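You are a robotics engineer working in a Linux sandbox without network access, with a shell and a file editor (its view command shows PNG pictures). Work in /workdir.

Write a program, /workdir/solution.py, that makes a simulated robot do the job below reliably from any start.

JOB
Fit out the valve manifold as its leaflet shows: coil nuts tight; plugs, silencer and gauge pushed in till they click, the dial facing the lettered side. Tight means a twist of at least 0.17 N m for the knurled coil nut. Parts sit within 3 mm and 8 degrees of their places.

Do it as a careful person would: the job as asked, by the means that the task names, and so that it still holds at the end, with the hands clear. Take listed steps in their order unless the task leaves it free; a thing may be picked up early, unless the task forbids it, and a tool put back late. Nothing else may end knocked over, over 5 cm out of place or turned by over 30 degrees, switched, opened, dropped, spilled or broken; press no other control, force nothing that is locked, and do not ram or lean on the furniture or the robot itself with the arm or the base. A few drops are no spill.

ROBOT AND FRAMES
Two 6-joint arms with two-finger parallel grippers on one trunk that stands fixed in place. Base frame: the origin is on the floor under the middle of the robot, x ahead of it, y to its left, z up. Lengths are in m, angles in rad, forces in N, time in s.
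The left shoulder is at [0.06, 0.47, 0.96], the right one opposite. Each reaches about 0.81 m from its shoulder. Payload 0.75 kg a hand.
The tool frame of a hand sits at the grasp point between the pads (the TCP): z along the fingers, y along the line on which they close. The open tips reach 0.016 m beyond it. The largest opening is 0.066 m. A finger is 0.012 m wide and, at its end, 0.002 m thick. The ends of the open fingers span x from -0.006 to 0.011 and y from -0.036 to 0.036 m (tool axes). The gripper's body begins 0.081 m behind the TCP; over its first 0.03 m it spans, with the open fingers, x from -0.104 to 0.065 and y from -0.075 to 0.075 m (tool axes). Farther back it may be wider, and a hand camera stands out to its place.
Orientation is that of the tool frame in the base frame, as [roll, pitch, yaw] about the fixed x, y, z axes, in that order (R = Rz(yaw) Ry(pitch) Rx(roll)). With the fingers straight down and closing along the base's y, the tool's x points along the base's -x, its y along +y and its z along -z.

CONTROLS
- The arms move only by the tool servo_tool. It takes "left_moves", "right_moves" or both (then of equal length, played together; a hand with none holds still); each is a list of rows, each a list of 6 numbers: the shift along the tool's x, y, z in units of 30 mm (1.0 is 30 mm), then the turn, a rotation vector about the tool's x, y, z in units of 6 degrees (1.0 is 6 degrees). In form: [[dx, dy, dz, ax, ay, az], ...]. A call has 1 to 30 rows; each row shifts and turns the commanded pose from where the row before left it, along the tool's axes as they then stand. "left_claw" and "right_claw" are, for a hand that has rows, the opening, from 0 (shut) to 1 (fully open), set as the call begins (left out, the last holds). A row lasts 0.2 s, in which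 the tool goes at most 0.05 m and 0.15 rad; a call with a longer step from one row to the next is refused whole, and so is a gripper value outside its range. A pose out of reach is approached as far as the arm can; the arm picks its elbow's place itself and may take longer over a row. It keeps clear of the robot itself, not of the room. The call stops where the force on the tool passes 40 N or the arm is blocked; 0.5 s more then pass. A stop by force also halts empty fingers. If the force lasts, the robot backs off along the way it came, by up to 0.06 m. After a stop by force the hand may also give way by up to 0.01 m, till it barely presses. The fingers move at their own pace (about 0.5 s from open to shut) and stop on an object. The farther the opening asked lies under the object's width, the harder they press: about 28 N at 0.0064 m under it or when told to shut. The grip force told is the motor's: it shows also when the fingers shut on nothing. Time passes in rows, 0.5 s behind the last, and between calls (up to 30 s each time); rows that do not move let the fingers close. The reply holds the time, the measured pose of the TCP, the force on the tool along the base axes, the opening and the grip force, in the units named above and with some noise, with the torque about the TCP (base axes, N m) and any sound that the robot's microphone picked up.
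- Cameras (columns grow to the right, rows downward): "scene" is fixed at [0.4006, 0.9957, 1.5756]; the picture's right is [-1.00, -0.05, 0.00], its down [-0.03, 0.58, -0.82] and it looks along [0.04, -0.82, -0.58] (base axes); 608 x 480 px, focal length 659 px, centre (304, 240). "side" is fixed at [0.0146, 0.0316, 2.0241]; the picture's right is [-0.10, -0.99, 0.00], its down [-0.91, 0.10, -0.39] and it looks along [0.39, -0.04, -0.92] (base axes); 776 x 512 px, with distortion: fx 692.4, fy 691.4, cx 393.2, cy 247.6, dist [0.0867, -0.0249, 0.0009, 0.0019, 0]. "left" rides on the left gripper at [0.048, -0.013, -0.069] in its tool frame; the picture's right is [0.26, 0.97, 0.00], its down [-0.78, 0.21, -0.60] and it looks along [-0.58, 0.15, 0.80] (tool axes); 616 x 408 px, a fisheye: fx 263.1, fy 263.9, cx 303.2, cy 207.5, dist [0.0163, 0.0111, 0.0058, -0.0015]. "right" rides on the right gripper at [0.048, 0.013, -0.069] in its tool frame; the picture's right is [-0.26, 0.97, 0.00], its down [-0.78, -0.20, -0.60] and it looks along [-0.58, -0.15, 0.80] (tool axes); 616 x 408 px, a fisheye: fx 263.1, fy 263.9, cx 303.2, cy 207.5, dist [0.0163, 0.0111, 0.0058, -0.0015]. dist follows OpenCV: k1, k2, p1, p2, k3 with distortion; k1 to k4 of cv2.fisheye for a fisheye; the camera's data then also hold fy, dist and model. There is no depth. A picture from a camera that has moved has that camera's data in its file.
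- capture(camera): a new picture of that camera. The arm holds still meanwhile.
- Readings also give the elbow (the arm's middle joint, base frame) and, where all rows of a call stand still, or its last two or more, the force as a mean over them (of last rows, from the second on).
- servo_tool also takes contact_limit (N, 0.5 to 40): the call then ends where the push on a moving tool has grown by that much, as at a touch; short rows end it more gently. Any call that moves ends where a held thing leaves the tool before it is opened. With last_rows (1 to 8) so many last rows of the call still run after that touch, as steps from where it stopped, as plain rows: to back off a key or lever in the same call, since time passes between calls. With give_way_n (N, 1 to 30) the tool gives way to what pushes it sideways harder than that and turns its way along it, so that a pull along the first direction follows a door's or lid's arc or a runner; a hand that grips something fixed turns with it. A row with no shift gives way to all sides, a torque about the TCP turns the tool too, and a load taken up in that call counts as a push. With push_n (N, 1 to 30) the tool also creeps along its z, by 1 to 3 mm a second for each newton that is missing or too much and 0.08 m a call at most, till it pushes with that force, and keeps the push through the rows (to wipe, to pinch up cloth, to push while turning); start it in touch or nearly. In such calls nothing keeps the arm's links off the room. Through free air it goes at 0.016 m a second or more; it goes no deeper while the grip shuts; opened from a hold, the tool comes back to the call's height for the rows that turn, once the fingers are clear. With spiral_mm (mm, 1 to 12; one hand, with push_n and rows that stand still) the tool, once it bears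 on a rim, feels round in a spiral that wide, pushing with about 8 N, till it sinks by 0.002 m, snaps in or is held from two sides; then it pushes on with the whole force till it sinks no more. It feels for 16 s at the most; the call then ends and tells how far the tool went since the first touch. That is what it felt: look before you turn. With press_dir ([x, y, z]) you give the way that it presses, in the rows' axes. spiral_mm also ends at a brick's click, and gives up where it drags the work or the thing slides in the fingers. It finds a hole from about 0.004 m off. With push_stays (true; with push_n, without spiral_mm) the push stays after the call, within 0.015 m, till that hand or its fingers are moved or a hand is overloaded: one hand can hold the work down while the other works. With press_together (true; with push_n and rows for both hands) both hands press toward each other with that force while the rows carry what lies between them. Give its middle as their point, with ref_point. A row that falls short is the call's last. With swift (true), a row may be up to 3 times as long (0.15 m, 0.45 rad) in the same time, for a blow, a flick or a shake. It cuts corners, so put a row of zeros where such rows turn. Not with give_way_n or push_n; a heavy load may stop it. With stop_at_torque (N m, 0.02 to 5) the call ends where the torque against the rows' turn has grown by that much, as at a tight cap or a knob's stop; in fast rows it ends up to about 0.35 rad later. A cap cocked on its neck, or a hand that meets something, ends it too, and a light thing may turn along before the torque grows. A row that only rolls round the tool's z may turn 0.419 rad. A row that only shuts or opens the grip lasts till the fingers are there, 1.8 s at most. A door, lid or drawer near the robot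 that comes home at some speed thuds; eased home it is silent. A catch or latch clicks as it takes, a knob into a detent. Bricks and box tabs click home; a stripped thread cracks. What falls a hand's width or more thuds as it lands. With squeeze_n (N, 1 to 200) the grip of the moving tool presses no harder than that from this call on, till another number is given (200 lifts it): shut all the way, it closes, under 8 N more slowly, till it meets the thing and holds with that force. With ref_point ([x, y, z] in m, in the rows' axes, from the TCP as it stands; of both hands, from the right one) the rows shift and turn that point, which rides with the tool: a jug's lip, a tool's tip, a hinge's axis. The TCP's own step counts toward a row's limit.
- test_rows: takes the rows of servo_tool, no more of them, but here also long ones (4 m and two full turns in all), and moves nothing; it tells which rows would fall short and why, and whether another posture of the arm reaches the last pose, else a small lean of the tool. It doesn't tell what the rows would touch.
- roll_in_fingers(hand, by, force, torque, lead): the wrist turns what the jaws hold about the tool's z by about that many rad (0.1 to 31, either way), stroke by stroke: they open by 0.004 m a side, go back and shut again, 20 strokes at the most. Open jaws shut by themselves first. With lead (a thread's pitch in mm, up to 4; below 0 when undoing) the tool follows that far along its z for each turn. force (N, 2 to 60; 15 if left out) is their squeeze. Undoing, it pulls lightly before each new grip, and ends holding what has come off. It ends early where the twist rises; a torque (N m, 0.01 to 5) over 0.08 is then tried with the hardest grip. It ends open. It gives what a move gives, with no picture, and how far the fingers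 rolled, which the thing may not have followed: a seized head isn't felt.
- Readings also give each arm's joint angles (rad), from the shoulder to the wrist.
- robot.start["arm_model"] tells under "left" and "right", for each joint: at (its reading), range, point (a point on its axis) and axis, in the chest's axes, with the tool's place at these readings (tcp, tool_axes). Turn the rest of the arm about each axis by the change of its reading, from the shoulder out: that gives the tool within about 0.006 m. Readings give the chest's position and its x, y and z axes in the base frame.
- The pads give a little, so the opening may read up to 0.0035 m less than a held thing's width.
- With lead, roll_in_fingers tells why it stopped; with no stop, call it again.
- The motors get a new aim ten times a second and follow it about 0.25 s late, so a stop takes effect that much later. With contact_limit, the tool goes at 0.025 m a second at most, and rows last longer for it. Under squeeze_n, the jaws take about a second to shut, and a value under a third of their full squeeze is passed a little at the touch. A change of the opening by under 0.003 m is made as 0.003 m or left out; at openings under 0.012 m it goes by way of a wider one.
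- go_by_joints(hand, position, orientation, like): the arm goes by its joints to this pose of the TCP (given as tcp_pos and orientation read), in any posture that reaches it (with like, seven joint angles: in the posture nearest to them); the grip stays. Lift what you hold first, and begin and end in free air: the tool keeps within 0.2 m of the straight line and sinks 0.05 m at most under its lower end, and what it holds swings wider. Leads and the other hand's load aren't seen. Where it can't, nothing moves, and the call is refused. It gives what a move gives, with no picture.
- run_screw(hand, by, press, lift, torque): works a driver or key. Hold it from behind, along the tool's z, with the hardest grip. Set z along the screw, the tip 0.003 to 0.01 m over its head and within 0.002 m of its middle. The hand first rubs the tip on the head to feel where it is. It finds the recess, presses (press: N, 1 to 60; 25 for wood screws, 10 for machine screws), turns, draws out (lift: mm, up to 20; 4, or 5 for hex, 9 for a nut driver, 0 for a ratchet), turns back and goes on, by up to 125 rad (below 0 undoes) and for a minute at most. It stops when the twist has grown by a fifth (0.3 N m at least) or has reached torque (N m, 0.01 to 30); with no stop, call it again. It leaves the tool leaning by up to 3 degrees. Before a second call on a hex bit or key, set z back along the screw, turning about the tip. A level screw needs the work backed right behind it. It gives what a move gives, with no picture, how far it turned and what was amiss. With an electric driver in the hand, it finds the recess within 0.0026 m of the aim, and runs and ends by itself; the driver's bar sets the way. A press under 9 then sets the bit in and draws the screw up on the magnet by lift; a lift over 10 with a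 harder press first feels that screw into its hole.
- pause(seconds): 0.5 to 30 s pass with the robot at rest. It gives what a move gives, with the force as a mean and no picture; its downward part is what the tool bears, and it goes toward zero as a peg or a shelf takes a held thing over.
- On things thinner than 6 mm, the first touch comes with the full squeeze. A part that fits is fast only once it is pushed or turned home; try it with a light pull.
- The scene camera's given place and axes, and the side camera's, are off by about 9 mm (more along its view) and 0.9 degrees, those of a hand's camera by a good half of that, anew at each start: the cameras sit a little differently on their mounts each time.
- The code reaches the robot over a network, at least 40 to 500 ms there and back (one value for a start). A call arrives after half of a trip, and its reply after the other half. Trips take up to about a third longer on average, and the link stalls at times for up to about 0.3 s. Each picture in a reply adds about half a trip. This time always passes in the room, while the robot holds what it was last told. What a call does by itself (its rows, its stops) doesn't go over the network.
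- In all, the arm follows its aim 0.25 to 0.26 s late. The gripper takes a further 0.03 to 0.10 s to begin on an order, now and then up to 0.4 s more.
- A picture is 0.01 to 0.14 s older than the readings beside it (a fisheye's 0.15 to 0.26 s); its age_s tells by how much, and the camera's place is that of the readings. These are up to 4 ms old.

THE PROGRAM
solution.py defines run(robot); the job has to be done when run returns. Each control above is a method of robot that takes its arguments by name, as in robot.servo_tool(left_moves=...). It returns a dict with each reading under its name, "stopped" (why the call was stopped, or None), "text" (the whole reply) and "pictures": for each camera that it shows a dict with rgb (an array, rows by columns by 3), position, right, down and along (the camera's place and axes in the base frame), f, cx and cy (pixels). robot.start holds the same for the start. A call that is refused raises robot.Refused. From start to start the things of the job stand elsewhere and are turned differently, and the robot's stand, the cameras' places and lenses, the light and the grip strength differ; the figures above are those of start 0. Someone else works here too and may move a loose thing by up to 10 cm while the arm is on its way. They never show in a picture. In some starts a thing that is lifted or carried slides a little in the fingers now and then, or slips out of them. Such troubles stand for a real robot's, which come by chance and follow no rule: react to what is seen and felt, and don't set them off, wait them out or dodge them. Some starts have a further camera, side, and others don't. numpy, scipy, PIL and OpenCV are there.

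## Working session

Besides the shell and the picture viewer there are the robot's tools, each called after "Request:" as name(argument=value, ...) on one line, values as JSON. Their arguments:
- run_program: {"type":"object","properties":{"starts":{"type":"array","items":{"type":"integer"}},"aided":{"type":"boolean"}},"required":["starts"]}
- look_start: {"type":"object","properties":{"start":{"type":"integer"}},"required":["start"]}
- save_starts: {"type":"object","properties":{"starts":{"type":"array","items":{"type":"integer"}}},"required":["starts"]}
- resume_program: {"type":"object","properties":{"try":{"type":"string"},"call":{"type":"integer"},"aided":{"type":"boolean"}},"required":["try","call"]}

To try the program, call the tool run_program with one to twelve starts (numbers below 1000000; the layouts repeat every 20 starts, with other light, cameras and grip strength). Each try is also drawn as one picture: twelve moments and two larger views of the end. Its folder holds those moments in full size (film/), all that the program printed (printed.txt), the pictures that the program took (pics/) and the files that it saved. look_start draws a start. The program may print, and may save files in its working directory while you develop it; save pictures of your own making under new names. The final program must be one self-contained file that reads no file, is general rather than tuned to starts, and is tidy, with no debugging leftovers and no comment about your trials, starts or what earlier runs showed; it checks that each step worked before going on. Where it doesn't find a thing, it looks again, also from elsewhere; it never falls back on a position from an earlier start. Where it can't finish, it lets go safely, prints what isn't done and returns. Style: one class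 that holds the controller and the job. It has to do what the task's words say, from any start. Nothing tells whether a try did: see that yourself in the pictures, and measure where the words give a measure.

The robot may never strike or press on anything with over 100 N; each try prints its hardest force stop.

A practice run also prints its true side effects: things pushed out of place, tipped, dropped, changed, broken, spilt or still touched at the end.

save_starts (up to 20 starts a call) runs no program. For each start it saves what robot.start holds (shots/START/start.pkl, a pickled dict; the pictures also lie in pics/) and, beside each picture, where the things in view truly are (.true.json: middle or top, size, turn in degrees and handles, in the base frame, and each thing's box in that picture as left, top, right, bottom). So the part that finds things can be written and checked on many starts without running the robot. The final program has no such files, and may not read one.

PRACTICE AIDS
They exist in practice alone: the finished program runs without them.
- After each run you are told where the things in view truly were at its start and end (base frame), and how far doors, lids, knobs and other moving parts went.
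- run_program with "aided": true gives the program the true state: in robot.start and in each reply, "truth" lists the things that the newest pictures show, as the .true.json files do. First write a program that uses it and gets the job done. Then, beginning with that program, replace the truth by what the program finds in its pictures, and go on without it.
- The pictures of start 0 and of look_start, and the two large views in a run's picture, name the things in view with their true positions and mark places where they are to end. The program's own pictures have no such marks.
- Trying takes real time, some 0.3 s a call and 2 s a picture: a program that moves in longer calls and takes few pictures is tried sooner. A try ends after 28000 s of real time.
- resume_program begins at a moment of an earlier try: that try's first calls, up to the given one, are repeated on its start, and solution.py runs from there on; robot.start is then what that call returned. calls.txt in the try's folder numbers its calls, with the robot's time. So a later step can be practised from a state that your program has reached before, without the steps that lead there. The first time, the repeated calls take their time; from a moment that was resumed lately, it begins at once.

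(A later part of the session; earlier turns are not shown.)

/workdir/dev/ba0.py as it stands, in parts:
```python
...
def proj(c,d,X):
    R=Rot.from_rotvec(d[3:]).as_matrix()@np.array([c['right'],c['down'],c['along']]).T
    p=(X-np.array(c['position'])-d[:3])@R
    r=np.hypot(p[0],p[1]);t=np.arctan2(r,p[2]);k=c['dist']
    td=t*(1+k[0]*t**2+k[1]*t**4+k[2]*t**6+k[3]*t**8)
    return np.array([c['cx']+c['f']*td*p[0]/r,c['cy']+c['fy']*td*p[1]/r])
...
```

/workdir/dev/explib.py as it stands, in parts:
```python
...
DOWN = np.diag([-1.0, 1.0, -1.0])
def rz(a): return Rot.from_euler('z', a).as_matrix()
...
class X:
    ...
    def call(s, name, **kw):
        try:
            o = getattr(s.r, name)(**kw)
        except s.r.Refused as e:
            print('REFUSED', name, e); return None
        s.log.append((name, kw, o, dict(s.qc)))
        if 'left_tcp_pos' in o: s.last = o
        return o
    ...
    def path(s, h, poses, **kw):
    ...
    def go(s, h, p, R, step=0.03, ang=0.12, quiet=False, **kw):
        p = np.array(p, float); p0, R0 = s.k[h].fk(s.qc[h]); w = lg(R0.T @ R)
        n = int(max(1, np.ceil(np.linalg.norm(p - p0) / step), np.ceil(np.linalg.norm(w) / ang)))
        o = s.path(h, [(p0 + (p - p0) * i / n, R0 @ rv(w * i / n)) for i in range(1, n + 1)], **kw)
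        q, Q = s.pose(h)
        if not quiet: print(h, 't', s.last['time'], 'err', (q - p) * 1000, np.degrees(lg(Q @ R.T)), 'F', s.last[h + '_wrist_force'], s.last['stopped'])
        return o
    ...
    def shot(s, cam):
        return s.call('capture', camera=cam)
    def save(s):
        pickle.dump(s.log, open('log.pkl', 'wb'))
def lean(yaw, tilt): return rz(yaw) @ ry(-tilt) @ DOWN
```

```bash
cd /workdir/dev; cat > geo.py <<'E'
"""Fit out a valve manifold: coils, coil nuts, blanking plugs, silencer and gauge."""
from types import SimpleNamespace as Record

import cv2
import numpy as np
from scipy.ndimage import map_coordinates
from scipy.spatial.transform import Rotation

MM = 0.001
DEG = np.pi / 180
UP = np.array([0.0, 0.0, 1.0])


# ---------------------------------------------------------------- rigid motions

def turn(vector):
    return cv2.Rodrigues(np.asarray(vector, float))[0]


def turn_of(matrix):
    return Rotation.from_matrix(matrix).as_rotvec()


def frame(position=(0, 0, 0), axes=None):
    pose = np.eye(4)
    pose[:3, 3] = position
    if axes is not None:
        pose[:3, :3] = axes
    return pose


def inverse(pose):
    return frame(-pose[:3, :3].T @ pose[:3, 3], pose[:3, :3].T)


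def apply(pose, points):
    return np.asarray(points, float) @ pose[:3, :3].T + pose[:3, 3]


def nudge(step):
    """The pose that a small shift and turn (six numbers) stand for."""
    return frame(step[:3], turn(step[3:]))


def step_of(pose):
    return np.r_[pose[:3, 3], turn_of(pose[:3, :3])]


def unit(vectors):
    return vectors / np.maximum(np.linalg.norm(vectors, axis=-1, keepdims=True), 1e-12)


def wrap(angle, period=2 * np.pi):
    return (angle + period / 2) % period - period / 2


def heading(pose):
    return np.arctan2(pose[1, 0], pose[0, 0])


def upright(position, yaw):
    return frame(position, turn([0, 0, yaw]))


# ---------------------------------------------------------------- pictures

def make_view(picture):
    """A picture with its lens, its reported place and its colour channels."""
    rgb = np.asarray(picture["rgb"], np.float32)
    red, green, blue = cv2.split(cv2.GaussianBlur(rgb, (0, 0), 0.7))
    grey = (red + green + blue) / 3
    channels = np.stack([grey, -grey, blue - red, red - green, (red + green) / 2 - blue, grey])
    axes = np.array([picture["right"], picture["down"], picture["along"]], float).T
    view = Record(
        rgb=rgb, grey=grey, channels=channels, size=np.array(grey.shape[::-1]),
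        focal=np.array([picture["f"], picture.get("fy", picture["f"])]),
        centre=np.array([picture["cx"], picture["cy"]]), model=picture.get("model"),
        dist=np.asarray(picture.get("dist", np.zeros(5)), float),
        pose=frame(picture["position"], Rotation.from_matrix(axes).as_matrix()))
    view.contrast = 0.05 * cv2.GaussianBlur(grey, (0, 0), 2.5) + 2.0
    return view


def project(view, points):
    """Pixels of points that are given in the camera's frame."""
    x, y, z = np.moveaxis(np.asarray(points, float), -1, 0)
    k = view.dist
    if view.model == "fisheye":
        radius = np.maximum(np.hypot(x, y), 1e-12)
        angle = np.arctan2(radius, z)
        a2 = angle ** 2
        scale = angle * (1 + a2 * (k[0] + a2 * (k[1] + a2 * (k[2] + a2 * k[3])))) / radius
        u, v = x * scale, y * scale
    else:
        x, y = x / np.maximum(z, 1e-3), y / np.maximum(z, 1e-3)
        r2 = np.minimum(x * x + y * y, 1.5)
        scale = 1 + r2 * (k[0] + r2 * (k[1] + r2 * k[4]))
        u = x * scale + 2 * k[2] * x * y + k[3] * (r2 + 2 * x * x)
        v = y * scale + k[2] * (r2 + 2 * y * y) + 2 * k[3] * x * y
    return np.stack([u, v], -1) * view.focal + view.centre


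def rays(view, pixels):
    """Unit rays, in the camera's frame, through pixels."""
    aim = (np.asarray(pixels, float) - view.centre) / view.focal
    flat = aim.copy()
    for _ in range(8):
        if view.model == "fisheye":
            angle = np.maximum(np.linalg.norm(flat, axis=-1, keepdims=True), 1e-9)
            ray = np.concatenate([flat * np.sin(angle) / angle, np.cos(angle)], -1)
        else:
            ray = np.concatenate([flat, np.ones_like(flat[..., :1])], -1)
        flat += aim - (project(view, ray) - view.centre) / view.focal
    return unit(ray)


def in_picture(view, pixels, margin=4):
    inside = np.all((pixels > margin) & (pixels < view.size - 1 - margin), axis=-1)
    if view.model == "fisheye":
        inside &= np.linalg.norm(pixels - view.centre, axis=-1) < 1.1 * view.focal[0] - margin
    return inside


# ---------------------------------------------------------------- shapes

LIGHT, DARK, BLUE, RED, BRASS, ANY, UNSEEN = range(7)


def solid(foot, head, tint, round_sides=False, creases=ANY, spacing=2.0):
    """A convex solid between two outlines (mm), with points along its edges."""
    foot, head = np.asarray(foot, float) * MM, np.asarray(head, float) * MM
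    middle = (foot.mean(0) + head.mean(0)) / 2
    following = np.roll(np.arange(len(foot)), -1)
    normals = unit(np.vstack([np.cross(foot[following] - foot + head[following] - head, head - foot),
                              [np.cross(cap[1] - cap[0], cap[2] - cap[1]) for cap in (foot, head)]]))
    anchors = np.vstack([foot, foot[:1], head[:1]])
    normals *= np.sign(np.sum(normals * (anchors - middle), 1))[:, None]
    rows = []
    for i, j in enumerate(following):
        for a, b, other, smooth in ((foot[i], foot[j], -2, False), (head[i], head[j], -1, False),
                                    (foot[j], head[j], j, round_sides)):
            count = int(np.linalg.norm(b - a) / (spacing * MM) + 0.5)
            if other < 0 and round_sides:
                count = max(count, 1)
            for share in (np.arange(count) + 0.5) / max(count, 1):
                rows.append(np.r_[a + share * (b - a), unit(b - a), normals[i], normals[other],
                                  tint, UNSEEN if smooth else creases])
    planes = np.c_[normals, np.sum(normals * anchors, 1)]
    return Record(edges=np.array(rows).reshape(-1, 14), planes=planes, middle=middle,
                  radius=np.linalg.norm(np.vstack([foot, head]) - middle, axis=1).max())


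def box(x, y, z, tint, **options):
    corners = [(x[0], y[0]), (x[1], y[0]), (x[1], y[1]), (x[0], y[1])]
    return solid([c + (z[0],) for c in corners], [c + (z[1],) for c in corners], tint, **options)


def drum(x, y, z, radius, tint, sides=32, lying=False, **options):
    """A cylinder or cone along z; lying, it runs along x, and x is then its height."""
    angles = (np.arange(sides) + 0.5) * 2 * np.pi / sides
    rims = [np.c_[x + r * np.cos(angles), y + r * np.sin(angles), np.full(sides, level)]
            for r, level in zip(np.broadcast_to(radius, 2), z)]
    return solid(*[rim[:, ::-1] if lying else rim for rim in rims], tint, round_sides=sides > 8, **options)


def disc(x, y, z, radius, tint, **options):
    return drum(x, y, (z, z + 0.02), radius, tint, creases=UNSEEN, **options)


def moved(shape, pose):
    """The solids of a shape, carried into another frame."""
    axes, result = pose[:3, :3], []
    for part in shape:
        edges = part.edges.copy()
        edges[:, :12] = (edges[:, :12].reshape(-1, 3) @ axes.T).reshape(-1, 12)
        edges[:, :3] += pose[:3, 3]
        normals = part.planes[:, :3] @ axes.T
        result.append(Record(edges=edges, planes=np.c_[normals, part.planes[:, 3] + normals @ pose[:3, 3]],
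                             middle=apply(pose, part.middle), radius=part.radius))
    return result


def hidden(shape, eye, points, margin=-0.05 * MM):
    """Which points the solids, grown by a margin, hide from the eye."""
    result = np.zeros(len(points), bool)
    sight = points - eye
    direction = unit(sight)
    for part in shape:
        offset = part.middle - eye
        near = np.flatnonzero(~result & (offset @ offset - (direction @ offset) ** 2
                                         < (part.radius + 2 * abs(margin)) ** 2))
        rate = sight[near] @ part.planes[:, :3].T
        share = (part.planes[:, 3] + margin - part.planes[:, :3] @ eye) / np.where(rate == 0, 1e-12, rate)
        enter = np.where(rate < 0, share, 0).max(1, initial=0)
        leave = np.where(rate >= 0, share, 1).min(1, initial=1)
        result[near[enter < leave]] = True
    return result


def outline(view, shape, pose, covers=()):
    """The edge points of a shape (pose in the camera's frame) that the camera should see."""
    eye = inverse(pose)[:3, 3]
    edges = np.vstack([part.edges for part in shape])
    first = np.sum(edges[:, 6:9] * (eye - edges[:, :3]), 1) > 0
    second = np.sum(edges[:, 9:12] * (eye - edges[:, :3]), 1) > 0
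    tints = np.where(first & second, edges[:, 13], edges[:, 12]).astype(int)
    keep = np.flatnonzero((first | second) & (tints != UNSEEN))
    keep = keep[in_picture(view, project(view, apply(pose, edges[keep, :3])))]
    keep = keep[~hidden(shape, eye, edges[keep, :3])]
    keep = keep[~hidden(covers, np.zeros(3), apply(pose, edges[keep, :3]), 1.0 * MM)]
    edges, tints = edges[keep], tints[keep]
    points = edges[:, :3]
    pixels = project(view, apply(pose, points))
    along = unit(project(view, apply(pose, points + 0.1 * MM * edges[:, 3:6])) - pixels)
    outward = project(view, apply(pose, points + 0.1 * MM * (edges[:, 6:9] + edges[:, 9:12]))) - pixels
    normals = along[:, ::-1] * [1, -1]
    normals *= np.where(np.sum(normals * outward, 1) < 0, -1, 1)[:, None]
    return Record(points=points, pixels=pixels, normals=normals, tints=tints)


def edge_strength(view, seen, offsets):
    """How well the picture shows each expected edge, at offsets along its normal."""
    spots = seen.pixels[:, None] + seen.normals[:, None] * np.r_[offsets - 0.75, offsets + 0.75][:, None]
    layers = np.broadcast_to(seen.tints[:, None], spots.shape[:2])
    values = map_coordinates(view.channels, [layers, spots[..., 1], spots[..., 0]], order=1, mode="nearest")
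    drop = values[:, :len(offsets)] - values[:, len(offsets):]
    drop = np.where(layers[:, :1] == ANY, np.abs(drop), drop)
    return drop / map_coordinates(view.contrast, seen.pixels.T[::-1], order=1, mode="nearest")[:, None]


def match_edges(view, seen, reach):
    """For each expected edge point: how far off the picture's edge lies, and how clear it is."""
    offsets = np.arange(-reach - 0.5, reach + 0.51, 0.5)
    strength = edge_strength(view, seen, offsets)
    inner = strength[:, 1:-1]
    peaks = (inner >= strength[:, :-2]) & (inner > strength[:, 2:]) & (inner > 0.7)
    merit = np.where(peaks, np.sqrt(np.abs(inner)) * np.exp(-0.5 * (offsets[1:-1] / reach) ** 2), 0)
    best = merit.argmax(1) + 1
    index = np.arange(len(best))
    before, top, after = (strength[index, best + k] for k in (-1, 0, 1))
    fine = 0.25 * (before - after) / np.minimum(before - 2 * top + after, -1e-6)
    return offsets[best] + np.clip(fine, -0.25, 0.25), np.where(merit.max(1) > 0, np.clip(top / 3, 0, 1), 0)
E
cat > devtools.py <<'E'
from geo import *
import json, pickle
np.set_printoptions(precision=2,suppress=True,linewidth=170)
def load(path):
    p=json.load(open(path[:-4]+'.json')); p['rgb']=cv2.imread(path)[...,::-1]
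    return make_view(p)
COL=[(255,255,0),(0,255,0),(0,255,255),(255,255,255),(255,0,255),(0,128,255)]
def draw(view,seens,sc=3,gain=1.0,rot=True,crop=None):
    im=cv2.resize(np.clip(view.rgb[...,::-1]*gain,0,255).astype(np.uint8),None,fx=sc,fy=sc,interpolation=cv2.INTER_CUBIC)
    for s in seens:
        for p,t in zip(s.pixels,s.tints):
            q=(p+0.5)*sc-0.5
            cv2.circle(im,(int(round(q[0]*16)),int(round(q[1]*16))),14,COL[t],-1,cv2.LINE_AA,4)
    if crop is not None:
        P=np.vstack([s.pixels for s in seens]); a=np.maximum(P.min(0)-crop,0); b=np.minimum(P.max(0)+crop,view.size)
        im=im[int(a[1]*sc):int(b[1]*sc),int(a[0]*sc):int(b[0]*sc)]
    return cv2.rotate(im,cv2.ROTATE_180) if rot and view.model=='fisheye' else im
def tile(ims,out,cols=2):
    H=max(i.shape[0] for i in ims);W=max(i.shape[1] for i in ims)
    ims=[cv2.copyMakeBorder(i,0,H-i.shape[0],0,W-i.shape[1],0) for i in ims]
    while len(ims)%cols: ims.append(ims[0]*0)
    cv2.imwrite(out,np.vstack([np.hstack(ims[i:i+cols]) for i in range(0,len(ims),cols)]))
def bundle(make,par,views,poses,free,reaches=(6,4,3,2,2),covers=None,verbose=True,posesig=None,extra=None):
    """joint fit of shape parameters and poses (object in camera frame)"""
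    par=dict(par); poses=list(poses); p0=list(poses)
    for reach in reaches:
        sh=make(par); n=len(free); N=n+6*len(views); H=np.zeros((N,N)); g=np.zeros(N); rs=[]
        E0=np.vstack([s.edges for s in sh]); dE=[]
        for k in free:
            for eps in (1e-3,-1e-3):
                E=np.vstack([s.edges for s in make({**par,k:par[k]+eps})])
                if len(E)==len(E0): break
            dE.append((E[:,:3]-E0[:,:3])/eps)
        from scipy.spatial import cKDTree
        tr=cKDTree(E0[:,:3])
        for i,(v,T) in enumerate(zip(views,poses)):
            s=outline(v,sh,T,covers[i] if covers else ()); off,w=match_edges(v,s,reach); idx=tr.query(s.points)[1]
            w=w*np.clip(1-(off/(reach+0.5))**2,0,1)**2/(1+(off/1.0)**2)
            J=np.zeros((len(off),N))
            for j in range(n): J[:,j]=np.sum((project(v,apply(T,s.points+dE[j][idx]*0.01))-s.pixels)*s.normals,1)/0.01
            for j in range(6):
                d=np.zeros(6);d[j]=1e-5
                J[:,n+6*i+j]=np.sum((project(v,apply(T@nudge(d),s.points))-s.pixels)*s.normals,1)/1e-5
            H+=J.T@(J*w[:,None]); g+=J.T@(w*off); rs.append((np.sqrt((w*off**2).sum()/w.sum()),np.mean((w>0.1)&(abs(off)<1))))
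            if posesig is not None:
                sl=slice(n+6*i,n+6*i+6); W=np.diag(1/np.array(posesig)**2); H[sl,sl]+=W; g[sl]-=W@step_of(inverse(p0[i])@T)
        H[np.arange(n),np.arange(n)]+=0.5
        d=np.linalg.solve(H+1e-3*np.eye(N),g)
        for j,k in enumerate(free): par[k]+=d[j]
        poses=[T@nudge(d[n+6*i:n+6*i+6]) for i,T in enumerate(poses)]
    if verbose: print(np.array(rs).T); print({k:round(float(par[k]),2) for k in free})
    return par,poses
E
cat > fitm.py <<'E'
from devtools import *
def make(p):
    s=[box((-54,54),(-108,108),(0,p['pz']),DARK), box((p['bx0'],p['bx1']),(-p['by'],p['by']),(p['pz'],p['bz']),ANY)]
    for n in 'PABR':
        m='A' if n=='B' else n
        s+=[drum(p['px'],p['y'+n],(p['bz'],p['z1']),p['rb'+m],ANY,creases=UNSEEN),drum(p['px'],p['y'+n],(p['z1'],p['z2']),p['rr'+m],BLUE,creases=UNSEEN)]
        s+=[disc(p['px'],p['y'+n],p['z2'],p['rh'+m],ANY)]
    for k in(-1,0,1):
        y=k*p['sy']
        s+=[drum(p['sx'],y,(p['bz'],p['s1']),p['sr'],ANY,creases=UNSEEN),drum(p['sx'],y,(p['s1'],p['s2']),(p['sr'],p['tr']),ANY,creases=UNSEEN),drum(p['sx'],y,(p['s2'],p['s3']),p['tr'],ANY)]
        for j in(-1,1): s.append(box((p['rx0'],p['rx1']),(y+j*p['r0'],y+j*p['r1']),(p['bz'],p['rz']),DARK,creases=UNSEEN))
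    return s
par=dict(pz=8,bx0=-48.5,bx1=47.5,by=88,bz=40,px=-31.5,yP=68,yA=20,yB=-22.5,yR=-66,z1=47.5,z2=50.5,rbP=7,rbA=8,rbR=9,rrP=7.5,rrA=8.5,rrR=9.5,rhP=3.5,rhA=4.5,rhR=5.5,
  sx=20,sy=56,sr=6,tr=3.5,s1=72,s2=77,s3=85,rx0=6,rx1=34,r0=16.5,r1=19.5,rz=43)
if __name__=='__main__':
    exec(open('ba0.py').read()); S=s
    np.set_printoptions(precision=2,suppress=True,linewidth=170)
    views=[load(f'../runs/004_start6/pics/{n}_right.png') for n in obs]
    poses=[]
    for v,d in zip(views,S.x[3*len(names):].reshape(-1,6)):
        poses.append(inverse(frame(v.pose[:3,3]+d[:3],turn(d[3:])@v.pose[:3,:3]))@frame([0.55,-0.03,0.748]))
    par,poses=bundle(make,par,views,poses,[],reaches=(5,4,3))
    par,poses=bundle(make,par,views,poses,list(par),reaches=(5,5,4,4,3,3,2,2,2,1.5,1.5))
    pickle.dump((par,poses),open('m0.pkl','wb'))
    tile([draw(views[i],[outline(views[i],make(par),poses[i])],4,1.2,crop=10) for i in (0,1)],'../pics/a.png',1)
E
python3 fitm.py | tail -6
```

```text
177 [  2.4   9.7 -10.2] [ 1.8 -3.  -4.7]
180 [-0.8 14.1 -1.8] [ 0.8 -1.5 -5.7]
182 [ 4.3 11.5  3.5] [ 4.2  1.1 -0.9]
[[0.77 0.71 0.74 0.72 0.64 0.73 0.67 0.72]
 [0.44 0.51 0.52 0.44 0.61 0.38 0.51 0.44]]
{}Traceback (most recent call last):
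  File "/workdir/dev/fitm.py", line 23, in <module>
    par,poses=bundle(make,par,views,poses,list(par),reaches=(5,5,4,4,3,3,2,2,2,1.5,1.5))
              ~~~~~~^^^^^^^^^^^^^^^^^^^^^^^^^^^^^^^^^^^^^^^^^^^^^^^^^^^^^^^^^^^^^^^^^^^^
  File "/workdir/dev/devtools.py", line 33, in bundle
    dE.append((E[:,:3]-E0[:,:3])/eps)
               ~~~~~~~^~~~~~~~~
ValueError: operands could not be broadcast together with shapes (6024,3) (6016,3) 
```

View /workdir/pics/a.png

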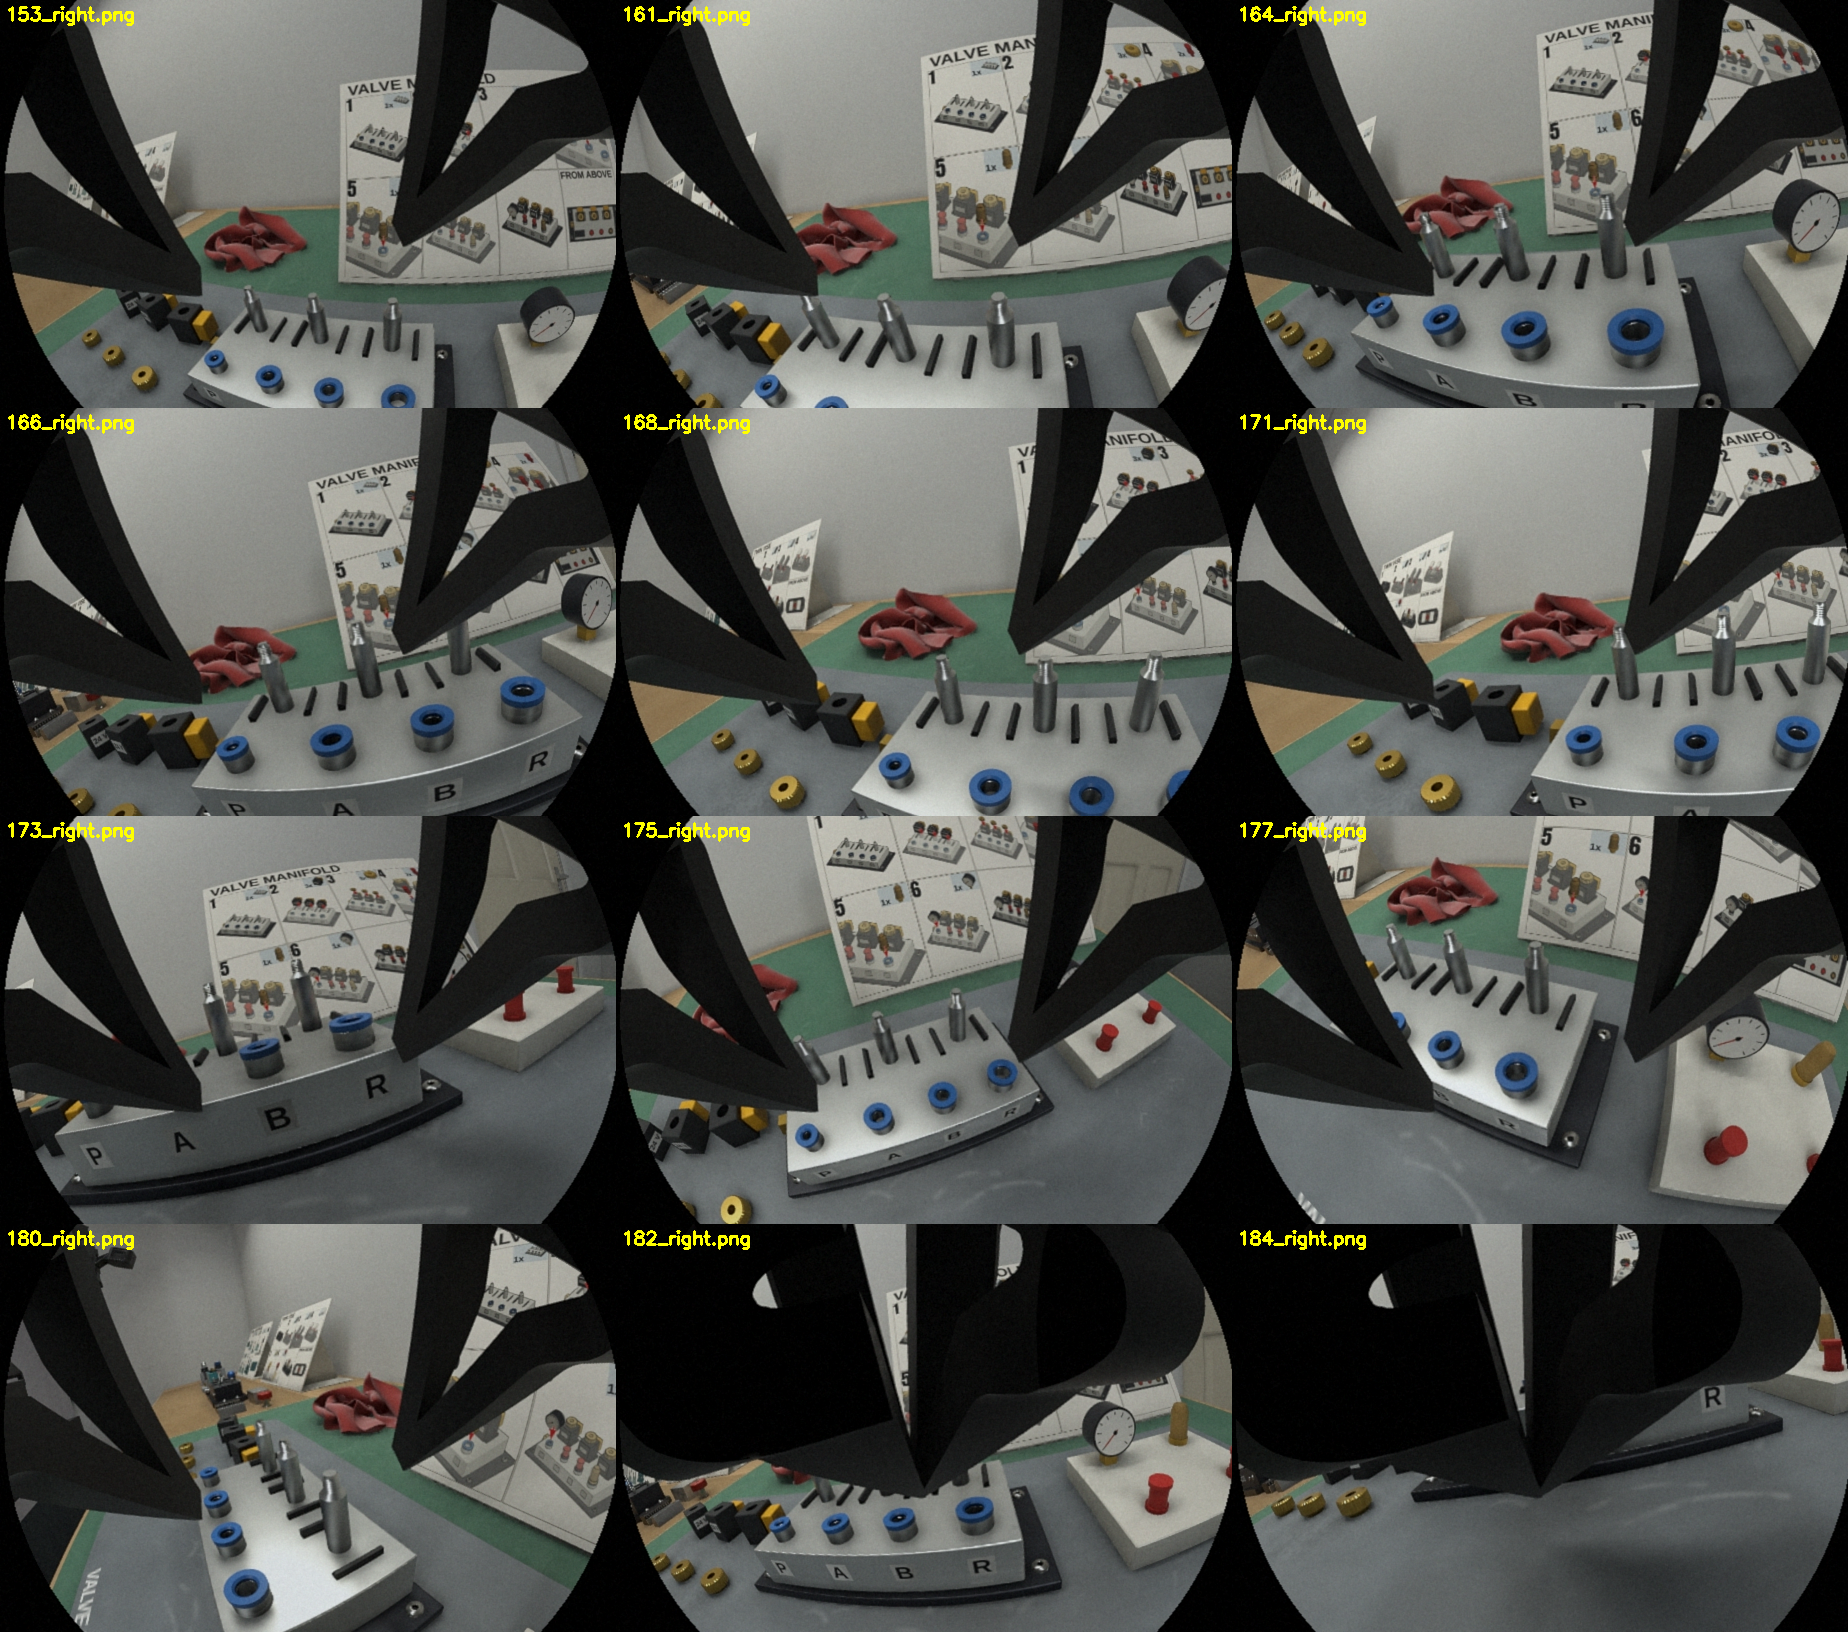

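```bash
cd /workdir/dev; sed -i 's|(spacing \* MM) + 0.5)|(spacing * MM) + 0.47)|' geo.py; python3 fitm.py 2>&1| tail -3
```

```text
[[0.37 0.36 0.34 0.31 0.31 0.35 0.39 0.35]
 [0.82 0.8  0.88 0.81 0.83 0.68 0.79 0.71]]
{'pz': 7.61, 'bx0': -48.04, 'bx1': 47.23, 'by': 88.0, 'bz': 39.85, 'px': -30.33, 'yP': 66.38, 'yA': 18.12, 'yB': -24.06, 'yR': -66.27, 'z1': 49.55, 'z2': 51.26, 'rbP': 7.35, 'rbA': 8.36, 'rbR': 9.37, 'rrP': 8.22, 'rrA': 9.2, 'rrR': 10.21, 'rhP': 3.15, 'rhA': 4.23, 'rhR': 5.26, 'sx': 21.84, 'sy': 56.25, 'sr': 6.41, 'tr': 2.94, 's1': 73.98, 's2': 76.09, 's3': 85.2, 'rx0': 8.31, 'rx1': 35.69, 'r0': 15.99, 'r1': 19.98, 'rz': 44.04}
```

View /workdir/pics/a.png

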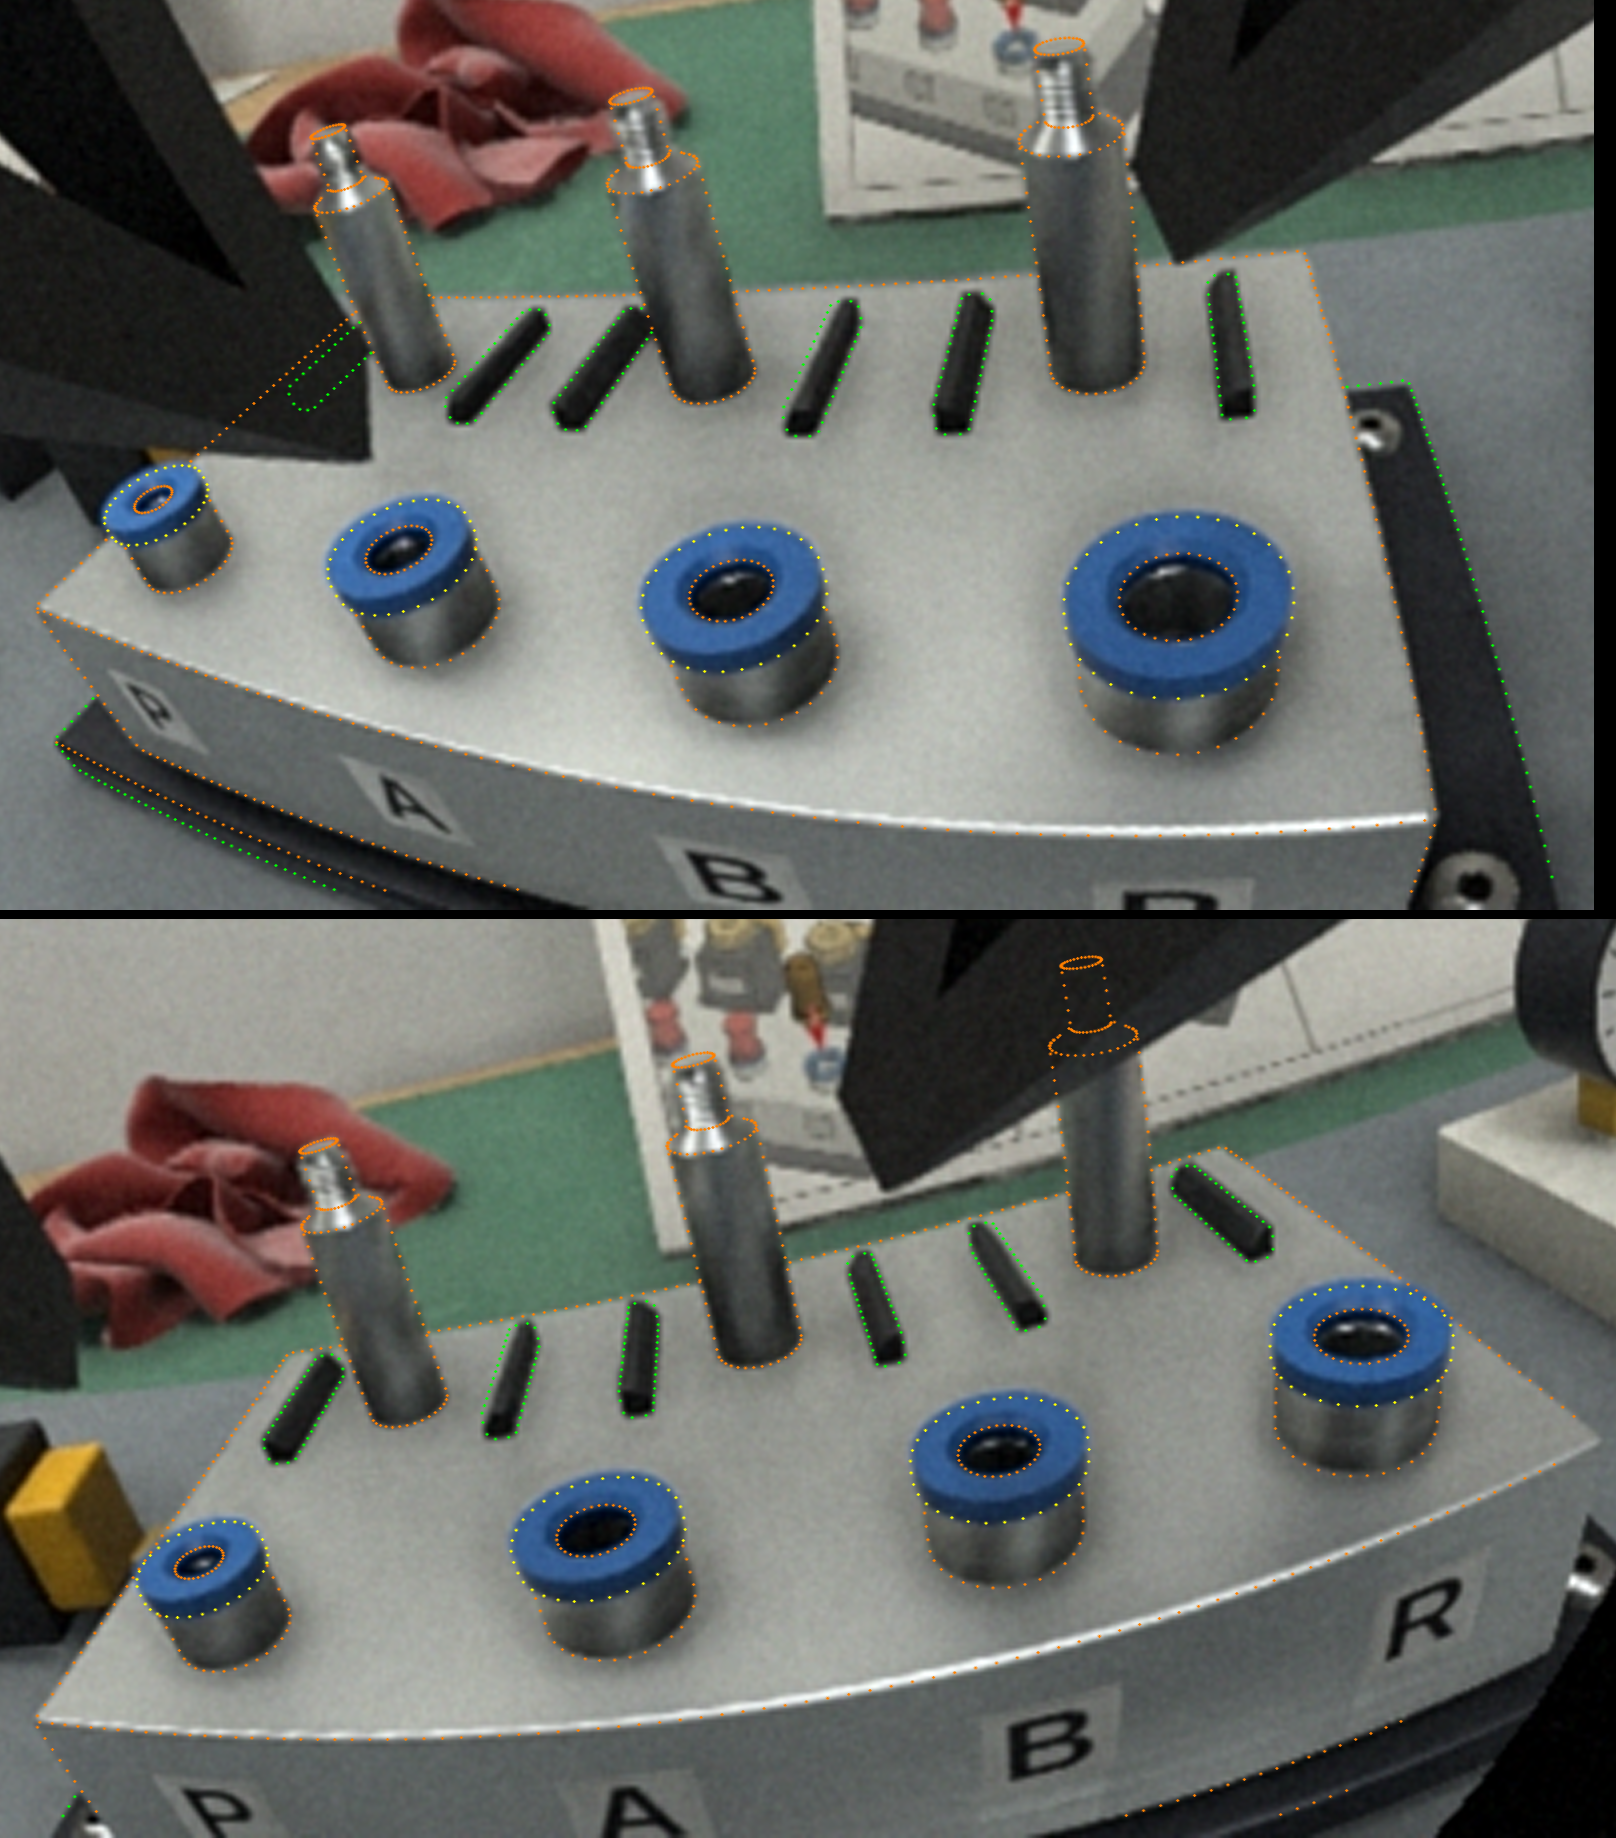

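```bash
cd /workdir/dev; cat > e3.py <<'E'
def run(robot):
    x = X(robot); D = np.radians
    x.go('left', [0.42, 0.30, 1.0], lean(D(-10), D(45)))
    x.go('right', [0.42, -0.30, 1.08], lean(D(10), D(50)))
    for c in (1, .8, .6, .4, .2, 0):
        x.call('servo_tool', left_moves=[[0]*6]*4, right_moves=[[0]*6]*4, left_claw=c, right_claw=c)
        print(x.last['left_gripper_width'], x.last['right_gripper_width'])
        x.shot('left'); x.shot('right')
    x.go('right', [0.40, -0.2, 0.95], DOWN, right_claw=1)
    x.go('left', [0.40, 0.03, 0.93], DOWN, left_claw=0.5)
    x.go('right', [0.42, -0.06, 0.93], lean(D(70), D(55))); x.shot('right')
    x.go('left', [0.40, 0.03, 0.93], rz(D(-80)) @ DOWN); x.shot('right')
    x.go('left', [0.40, 0.03, 0.93], rz(D(80)) @ DOWN); x.shot('right')
    x.go('right', [0.42, -0.2, 0.95], DOWN)
    h = 'left'
    for p, yaw, t in [([0.53, 0.19, 0.85], 0, 5), ([0.53, 0.2, 0.81], -10, 25), ([0.54, 0.25, 0.82], -60, 20), ([0.55, 0.29, 0.82], -100, 20), ([0.54, 0.17, 0.83], -60, 20), ([0.54, 0.25, 0.83], 40, 10),
                      ([0.48, 0.2, 0.85], 0, 0), ([0.47, 0.2, 0.79], 0, 0), ([0.46, 0.2, 0.79], 0, 35), ([0.5, 0.2, 0.81], -40, -10), ([0.5, 0.12, 0.86], -50, 20)]:
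        x.go(h, p, lean(D(yaw), D(t)), left_claw=1); x.shot(h)
    x.go(h, [0.4, 0.3, 0.95], DOWN)
    h = 'right'
    for p, yaw, t in [([0.53, -0.25, 0.87], 0, 0), ([0.56, -0.22, 0.85], 10, 20), ([0.55, -0.25, 0.83], 50, 35), ([0.58, -0.28, 0.84], 80, 30), ([0.56, -0.29, 0.83], 0, 25), ([0.51, -0.29, 0.81], 0, 10), ([0.5, -0.22, 0.81], 10, 35), ([0.52, -0.22, 0.82], 20, 0)]:
        x.go(h, p, lean(D(yaw), D(t))); x.shot(h)
    x.go(h, [0.4, -0.3, 0.95], DOWN)
    x.save()
E
cat explib.py e3.py > ../solution.py
```

```text
(no output)
```

Request:
run_program(starts=[1,16])

```text
start 1: the program ran to its end; ended at 88 s after 69 calls; force stops 0; side effects: none; picture: runs/005_start1/film.png
truly, at the start (base frame, m): solenoid coil middle [0.572, 0.267, 0.766], turned -20.0 degrees; solenoid coil middle [0.577, 0.193, 0.766], turned -98.0 degrees; solenoid coil middle [0.571, 0.121, 0.766], turned -170.0 degrees; knurled coil nut middle [0.49, 0.26, 0.755], turned -90.0 degrees; knurled coil nut middle [0.49, 0.194, 0.755], turned -90.0 degrees; knurled coil nut middle [0.49, 0.128, 0.755], turned -90.0 degrees; pressure gauge middle [0.59, -0.21, 0.787], turned -90.0 degrees; blanking plug middle [0.52, -0.21, 0.772], turned -90.0 degrees; blanking plug middle [0.52, -0.29, 0.772], turned -90.0 degrees; bronze silencer middle [0.59, -0.29, 0.78], turned -90.0 degrees; valve manifold middle [0.55, -0.03, 0.79], turned -90.0 degrees; valve kit board middle [0.52, -0.03, 0.754], turned -90.0 degrees
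truly, at the end (base frame, m): solenoid coil middle [0.573, 0.266, 0.766], turned -16.0 degrees; solenoid coil middle [0.629, 0.171, 0.766], turned -91.0 degrees; solenoid coil middle [0.571, 0.121, 0.766], turned -170.0 degrees; knurled coil nut middle [0.49, 0.26, 0.755], turned -90.0 degrees; knurled coil nut middle [0.49, 0.194, 0.755], turned -90.0 degrees; knurled coil nut middle [0.49, 0.128, 0.755], turned -90.0 degrees; pressure gauge middle [0.59, -0.21, 0.787], turned -90.0 degrees; blanking plug middle [0.52, -0.21, 0.772], turned -90.0 degrees; blanking plug middle [0.52, -0.29, 0.772], turned -90.0 degrees; bronze silencer middle [0.59, -0.29, 0.78], turned -90.0 degrees; valve kit board middle [0.52, -0.03, 0.754], turned -90.0 degrees; sliding jaw middle [0.61, 0.478, 0.751], turned 92.0 degrees; valve manifold middle [0.55, -0.03, 0.79], turned -90.0 degrees; fixed jaw middle [0.61, 0.542, 0.751], turned 92.0 degrees; clamping knob middle [0.697, 0.458, 0.758], turned -90.0 degrees; leaflet middle [0.806, -0.245, 0.873], turned -93.0 degrees
4] [-0.0374  1.1341  0.2878] F [8.4, -6.5, 0.4] None
right t 4.4 err [ 0.4  2.2 -4.9] [-0.238   1.2767 -0.2435] F [8.8, 6.3, 2.6] None
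0.0661 0.0661
0.0531 0.0531
0.04 0.04
0.0261 0.0261
0.013 0.013
0.0 0.0
right t 20.0 err [-1.5 -2.6  3.8] [ 0.2057 -0.5157 -0.0224] F [-9.0, -8.1, -2.8] None
left t 22.7 err [3.  2.4 2.4] [-0.092  -0.4009 -0.2062] F [-12.2, 14.6, -3.1] None
right t 26.1 err [-0.5 -0.4  5. ] [-0.0497 -0.4908 -0.063 ] F [-4.9, -3.1, 2.2] None
left t 29.4 err [1.3 0.7 2.6] [ 0.1291 -0.0693  0.6113] F [4.6, -5.3, 3.6] None
left t 35.2 err [ 0.5 -0.2  0. ] [ 0.0162  0.0898 -0.4968] F [-7.9, 10.7, -2.7] None
right t 38.8 err [-1.8  0.1  2.2] [ 0.4933 -0.2849  0.379 ] F [-10.2, -8.1, -4.0] None
left t 41.9 err [-2.5 -2.1 -3.3] [0.0893 0.703  0.2705] F [5.9, -3.9, 0.8] None
left t 43.7 err [ -2.7   2.2 -14.4] [0.665  1.8232 0.5515] F [11.6, -7.1, -4.5] None
left t 46.2 err [-4.1 -1.8 -2.8] [-0.0859  0.6104  0.2293] F [-9.3, 2.2, -0.1] None
left t 48.4 err [-1.5 -3.3  1.7] [-0.5465  0.1807  0.4689] F [-14.4, 2.0, 1.2] None
left t 50.6 err [ -6.    4.2 -16.6] [ 0.377   2.3216 -0.2563] F [-1.9, 1.5, -3.6] None
left t 54.6 err [-2.  -2.1  2.1] [-0.4318  0.2025 -0.6388] F [-13.3, 7.1, 0.8] None
left t 56.9 err [ -0.2   1.9 -12.6] [0.7181 1.2052 0.3128] F [4.4, -1.9, -4.6] None
left t 58.6 err [ 3.3 -2.   7.2] [-0.3204 -0.2865  0.0225] F [2.9, -1.3, 3.9] None
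left t 60.9 err [ -0.2   2.3 -10.1] [0.732  1.3132 0.9963] F [7.6, -6.8, -6.5] None
left t 63.6 err [-1.5 -1.6  2.2] [-0.2446 -0.4328  0.1873] F [-13.7, 8.3, 0.1] None
left t 65.7 err [ -0.5   3.1 -15.4] [1.0914 1.8196 0.3422] F [12.6, -8.4, -2.3] None
left t 68.4 err [ 1.8 -3.4 -5.6] [-0.3182  0.803  -0.3182] F [9.4, -5.6, -1.6] None
right t 70.0 err [-3.5  1.1  1.7] [ 0.4351  0.4009 -0.0355] F [-14.3, -6.2, 0.2] None
right t 71.8 err [ -2.4  -0.2 -13.4] [-0.3657  1.9757 -0.2906] F [13.9, 6.7, -2.3] None
right t 74.2 err [ -0.7   2.  -10.4] [-0.0753  0.9641  0.0703] F [9.9, 3.9, -4.8] None
right t 76.2 err [-3.3  3.   1.9] [ 0.5321  0.2347 -0.4784] F [-15.1, -2.4, 1.4] None
right t 79.6 err [ -5.7  -0.8 -14.2] [-0.0297  1.6233 -0.1052] F [-2.1, -1.7, -5.0] None
right t 81.2 err [-3.   0.2 -7.5] [ 0.0914  0.7752 -0.1906] F [-1.5, 0.4, -4.0] None
right t 82.9 err [ -1.6  -2.2 -10.7] [-0.3851  1.5543 -1.054 ] F [8.4, 6.7, -5.7] None
right t 85.2 err [-2.2  1.4  2.3] [ 0.5605 -0.1012 -0.0832] F [-15.1, -7.3, 0.7] None
right t 87.6 err [ 2.3  3.8 -7.5] [-0.0365  0.9166  0.3207] F [10.6, 4.7, -1.5] None

start 16: the program ran to its end; ended at 102 s after 69 calls; force stops 0; side effects: none; picture: runs/005_start16/film.png
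truly, at the start (base frame, m): solenoid coil middle [0.572, 0.267, 0.766], turned -20.0 degrees; solenoid coil middle [0.577, 0.193, 0.766], turned -98.0 degrees; solenoid coil middle [0.571, 0.121, 0.766], turned -170.0 degrees; knurled coil nut middle [0.49, 0.26, 0.755], turned -90.0 degrees; knurled coil nut middle [0.49, 0.194, 0.755], turned -90.0 degrees; knurled coil nut middle [0.49, 0.128, 0.755], turned -90.0 degrees; pressure gauge middle [0.59, -0.21, 0.787], turned -90.0 degrees; blanking plug middle [0.52, -0.21, 0.772], turned -90.0 degrees; blanking plug middle [0.52, -0.29, 0.772], turned -90.0 degrees; bronze silencer middle [0.59, -0.29, 0.78], turned -90.0 degrees; valve kit board middle [0.52, -0.03, 0.754], turned -90.0 degrees; valve manifold middle [0.55, -0.03, 0.79], turned -90.0 degrees
truly, at the end (base frame, m): solenoid coil middle [0.572, 0.267, 0.766], turned -20.0 degrees; solenoid coil middle [0.577, 0.193, 0.766], turned -98.0 degrees; solenoid coil middle [0.571, 0.121, 0.766], turned -170.0 degrees; knurled coil nut middle [0.49, 0.26, 0.755], turned -90.0 degrees; knurled coil nut middle [0.49, 0.194, 0.755], turned -90.0 degrees; knurled coil nut middle [0.49, 0.128, 0.755], turned -90.0 degrees; pressure gauge middle [0.59, -0.21, 0.787], turned -90.0 degrees; blanking plug middle [0.521, -0.21, 0.772], turned -90.0 degrees; blanking plug middle [0.52, -0.29, 0.772], turned -95.0 degrees; bronze silencer middle [0.59, -0.29, 0.78], turned -90.0 degrees; valve kit board middle [0.52, -0.03, 0.754], turned -90.0 degrees; sliding jaw middle [0.61, 0.478, 0.751], turned 92.0 degrees; valve manifold middle [0.55, -0.03, 0.79], turned -90.0 degrees; fixed jaw middle [0.61, 0.542, 0.751], turned 92.0 degrees; clamping knob middle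 [0.697, 0.458, 0.758], turned -90.0 degrees; aluminium billet middle [0.701, 0.54, 0.757], turned 2.0 degrees
 0.1 -1.7 -4.8] [-0.0748  0.9082  0.1728] F [7.4, -5.5, 0.2] None
right t 4.8 err [ 2.3  0.9 -1.5] [ 0.3117  0.731  -0.1778] F [6.8, 5.2, 3.2] None
0.0659 0.0659
0.0529 0.0529
0.04 0.04
0.0259 0.0259
0.0129 0.0129
0.0 0.0
right t 24.3 err [-1.7 -4.4  3.4] [ 0.3209 -0.5727  0.0929] F [-9.4, -7.4, -4.0] None
left t 27.3 err [3.6 3.2 6.2] [ 0.0913 -0.4011  0.0237] F [-12.0, 17.7, -3.7] None
right t 31.0 err [-0.6 -0.5  4.9] [-0.1369 -0.3905 -0.3125] F [-8.2, -6.3, 1.9] None
left t 34.8 err [1.  0.4 0.9] [ 0.0363 -0.2026  0.3249] F [-11.0, 14.9, -4.3] None
left t 41.0 err [ 0.5  0.3 -1.9] [ 0.4109  0.0195 -0.21  ] F [-8.9, 10.8, -2.2] None
right t 44.9 err [-1.5  0.3  3.8] [ 0.4935 -0.2844  0.4935] F [-10.7, -7.1, -2.6] None
left t 48.4 err [-1.7 -1.7 -4.9] [0.2035 0.5888 0.3373] F [10.2, -6.4, 1.8] None
left t 50.6 err [ -1.8   2.2 -14.8] [0.6767 1.879  0.4368] F [10.6, -7.2, -4.8] None
left t 53.5 err [-3.2 -1.6 -4.4] [-0.0792  0.4887 -0.1903] F [-8.0, 1.1, -1.9] None
left t 56.1 err [-1.5 -1.8  1.1] [-0.3117 -0.1418  0.285 ] F [-12.8, 1.7, 1.7] None
left t 58.6 err [ -4.9   3.3 -16.4] [ 0.6772  1.807  -0.1057] F [-1.9, 1.8, -3.2] None
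left t 63.1 err [-1.7 -0.9  2.4] [-0.4455  0.0418 -0.544 ] F [-13.1, 5.9, 0.1] None
left t 65.7 err [  0.5   2.4 -12.8] [0.8908 0.9192 0.3133] F [9.6, -6.6, -4.1] None
left t 67.7 err [ 3.6 -0.7  8.2] [-0.3779 -0.5155 -0.0357] F [3.0, -1.1, 3.6] None
left t 70.4 err [ 0.4  4.2 -8.6] [0.4968 1.1971 0.7206] F [6.9, -6.1, -6.8] None
left t 73.5 err [-0.4 -0.7  2.8] [-0.3829 -0.317   0.1036] F [-12.9, 7.5, 0.3] None
left t 75.8 err [ -0.8   1.3 -14.6] [1.3223 1.7259 0.1881] F [12.6, -8.6, -2.4] None
left t 78.8 err [ 5.5 -4.1 -5.3] [-0.3177  0.5174 -0.6055] F [8.9, -5.2, -0.4] None
right t 80.7 err [-2.5 -0.4  2.3] [0.3775 0.3441 0.0901] F [-13.0, -6.9, -0.3] None
right t 83.0 err [ -0.6   0.1 -12.3] [ 0.0068  1.749  -0.4071] F [15.2, 7.6, -3.2] None
right t 85.7 err [-0.4  3.7 -7.3] [0.1996 0.668  0.04  ] F [9.1, 2.5, -3.4] None
right t 88.1 err [-3.3  1.7  2.6] [ 0.5323  0.2342 -0.593 ] F [-13.6, -1.8, 0.6] None
right t 91.9 err [ -5.   -1.4 -10.5] [ 0.1911  1.279  -0.2355] F [-3.8, -2.7, -4.1] None
right t 93.8 err [-1.9  0.4 -3.4] [0.2028 0.4889 0.0582] F [-2.6, -0.6, -2.1] None
right t 96.1 err [-0.9 -1.6 -7.5] [-0.2765  1.1655 -0.5638] F [8.4, 6.4, -5.2] None
right t 98.8 err [-1.7  1.2  4.4] [ 0.4764 -0.3763 -0.3121] F [-13.4, -7.5, 1.3] None
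right t 101.5 err [ 2.6  2.7 -3.4] [0.3193 0.402  0.3193] F [8.8, 4.8, -1.5] None
```

```bash
ls /workdir/runs
```

```text
002_start6
003_start4
004_start6
005_start1
005_start16
```

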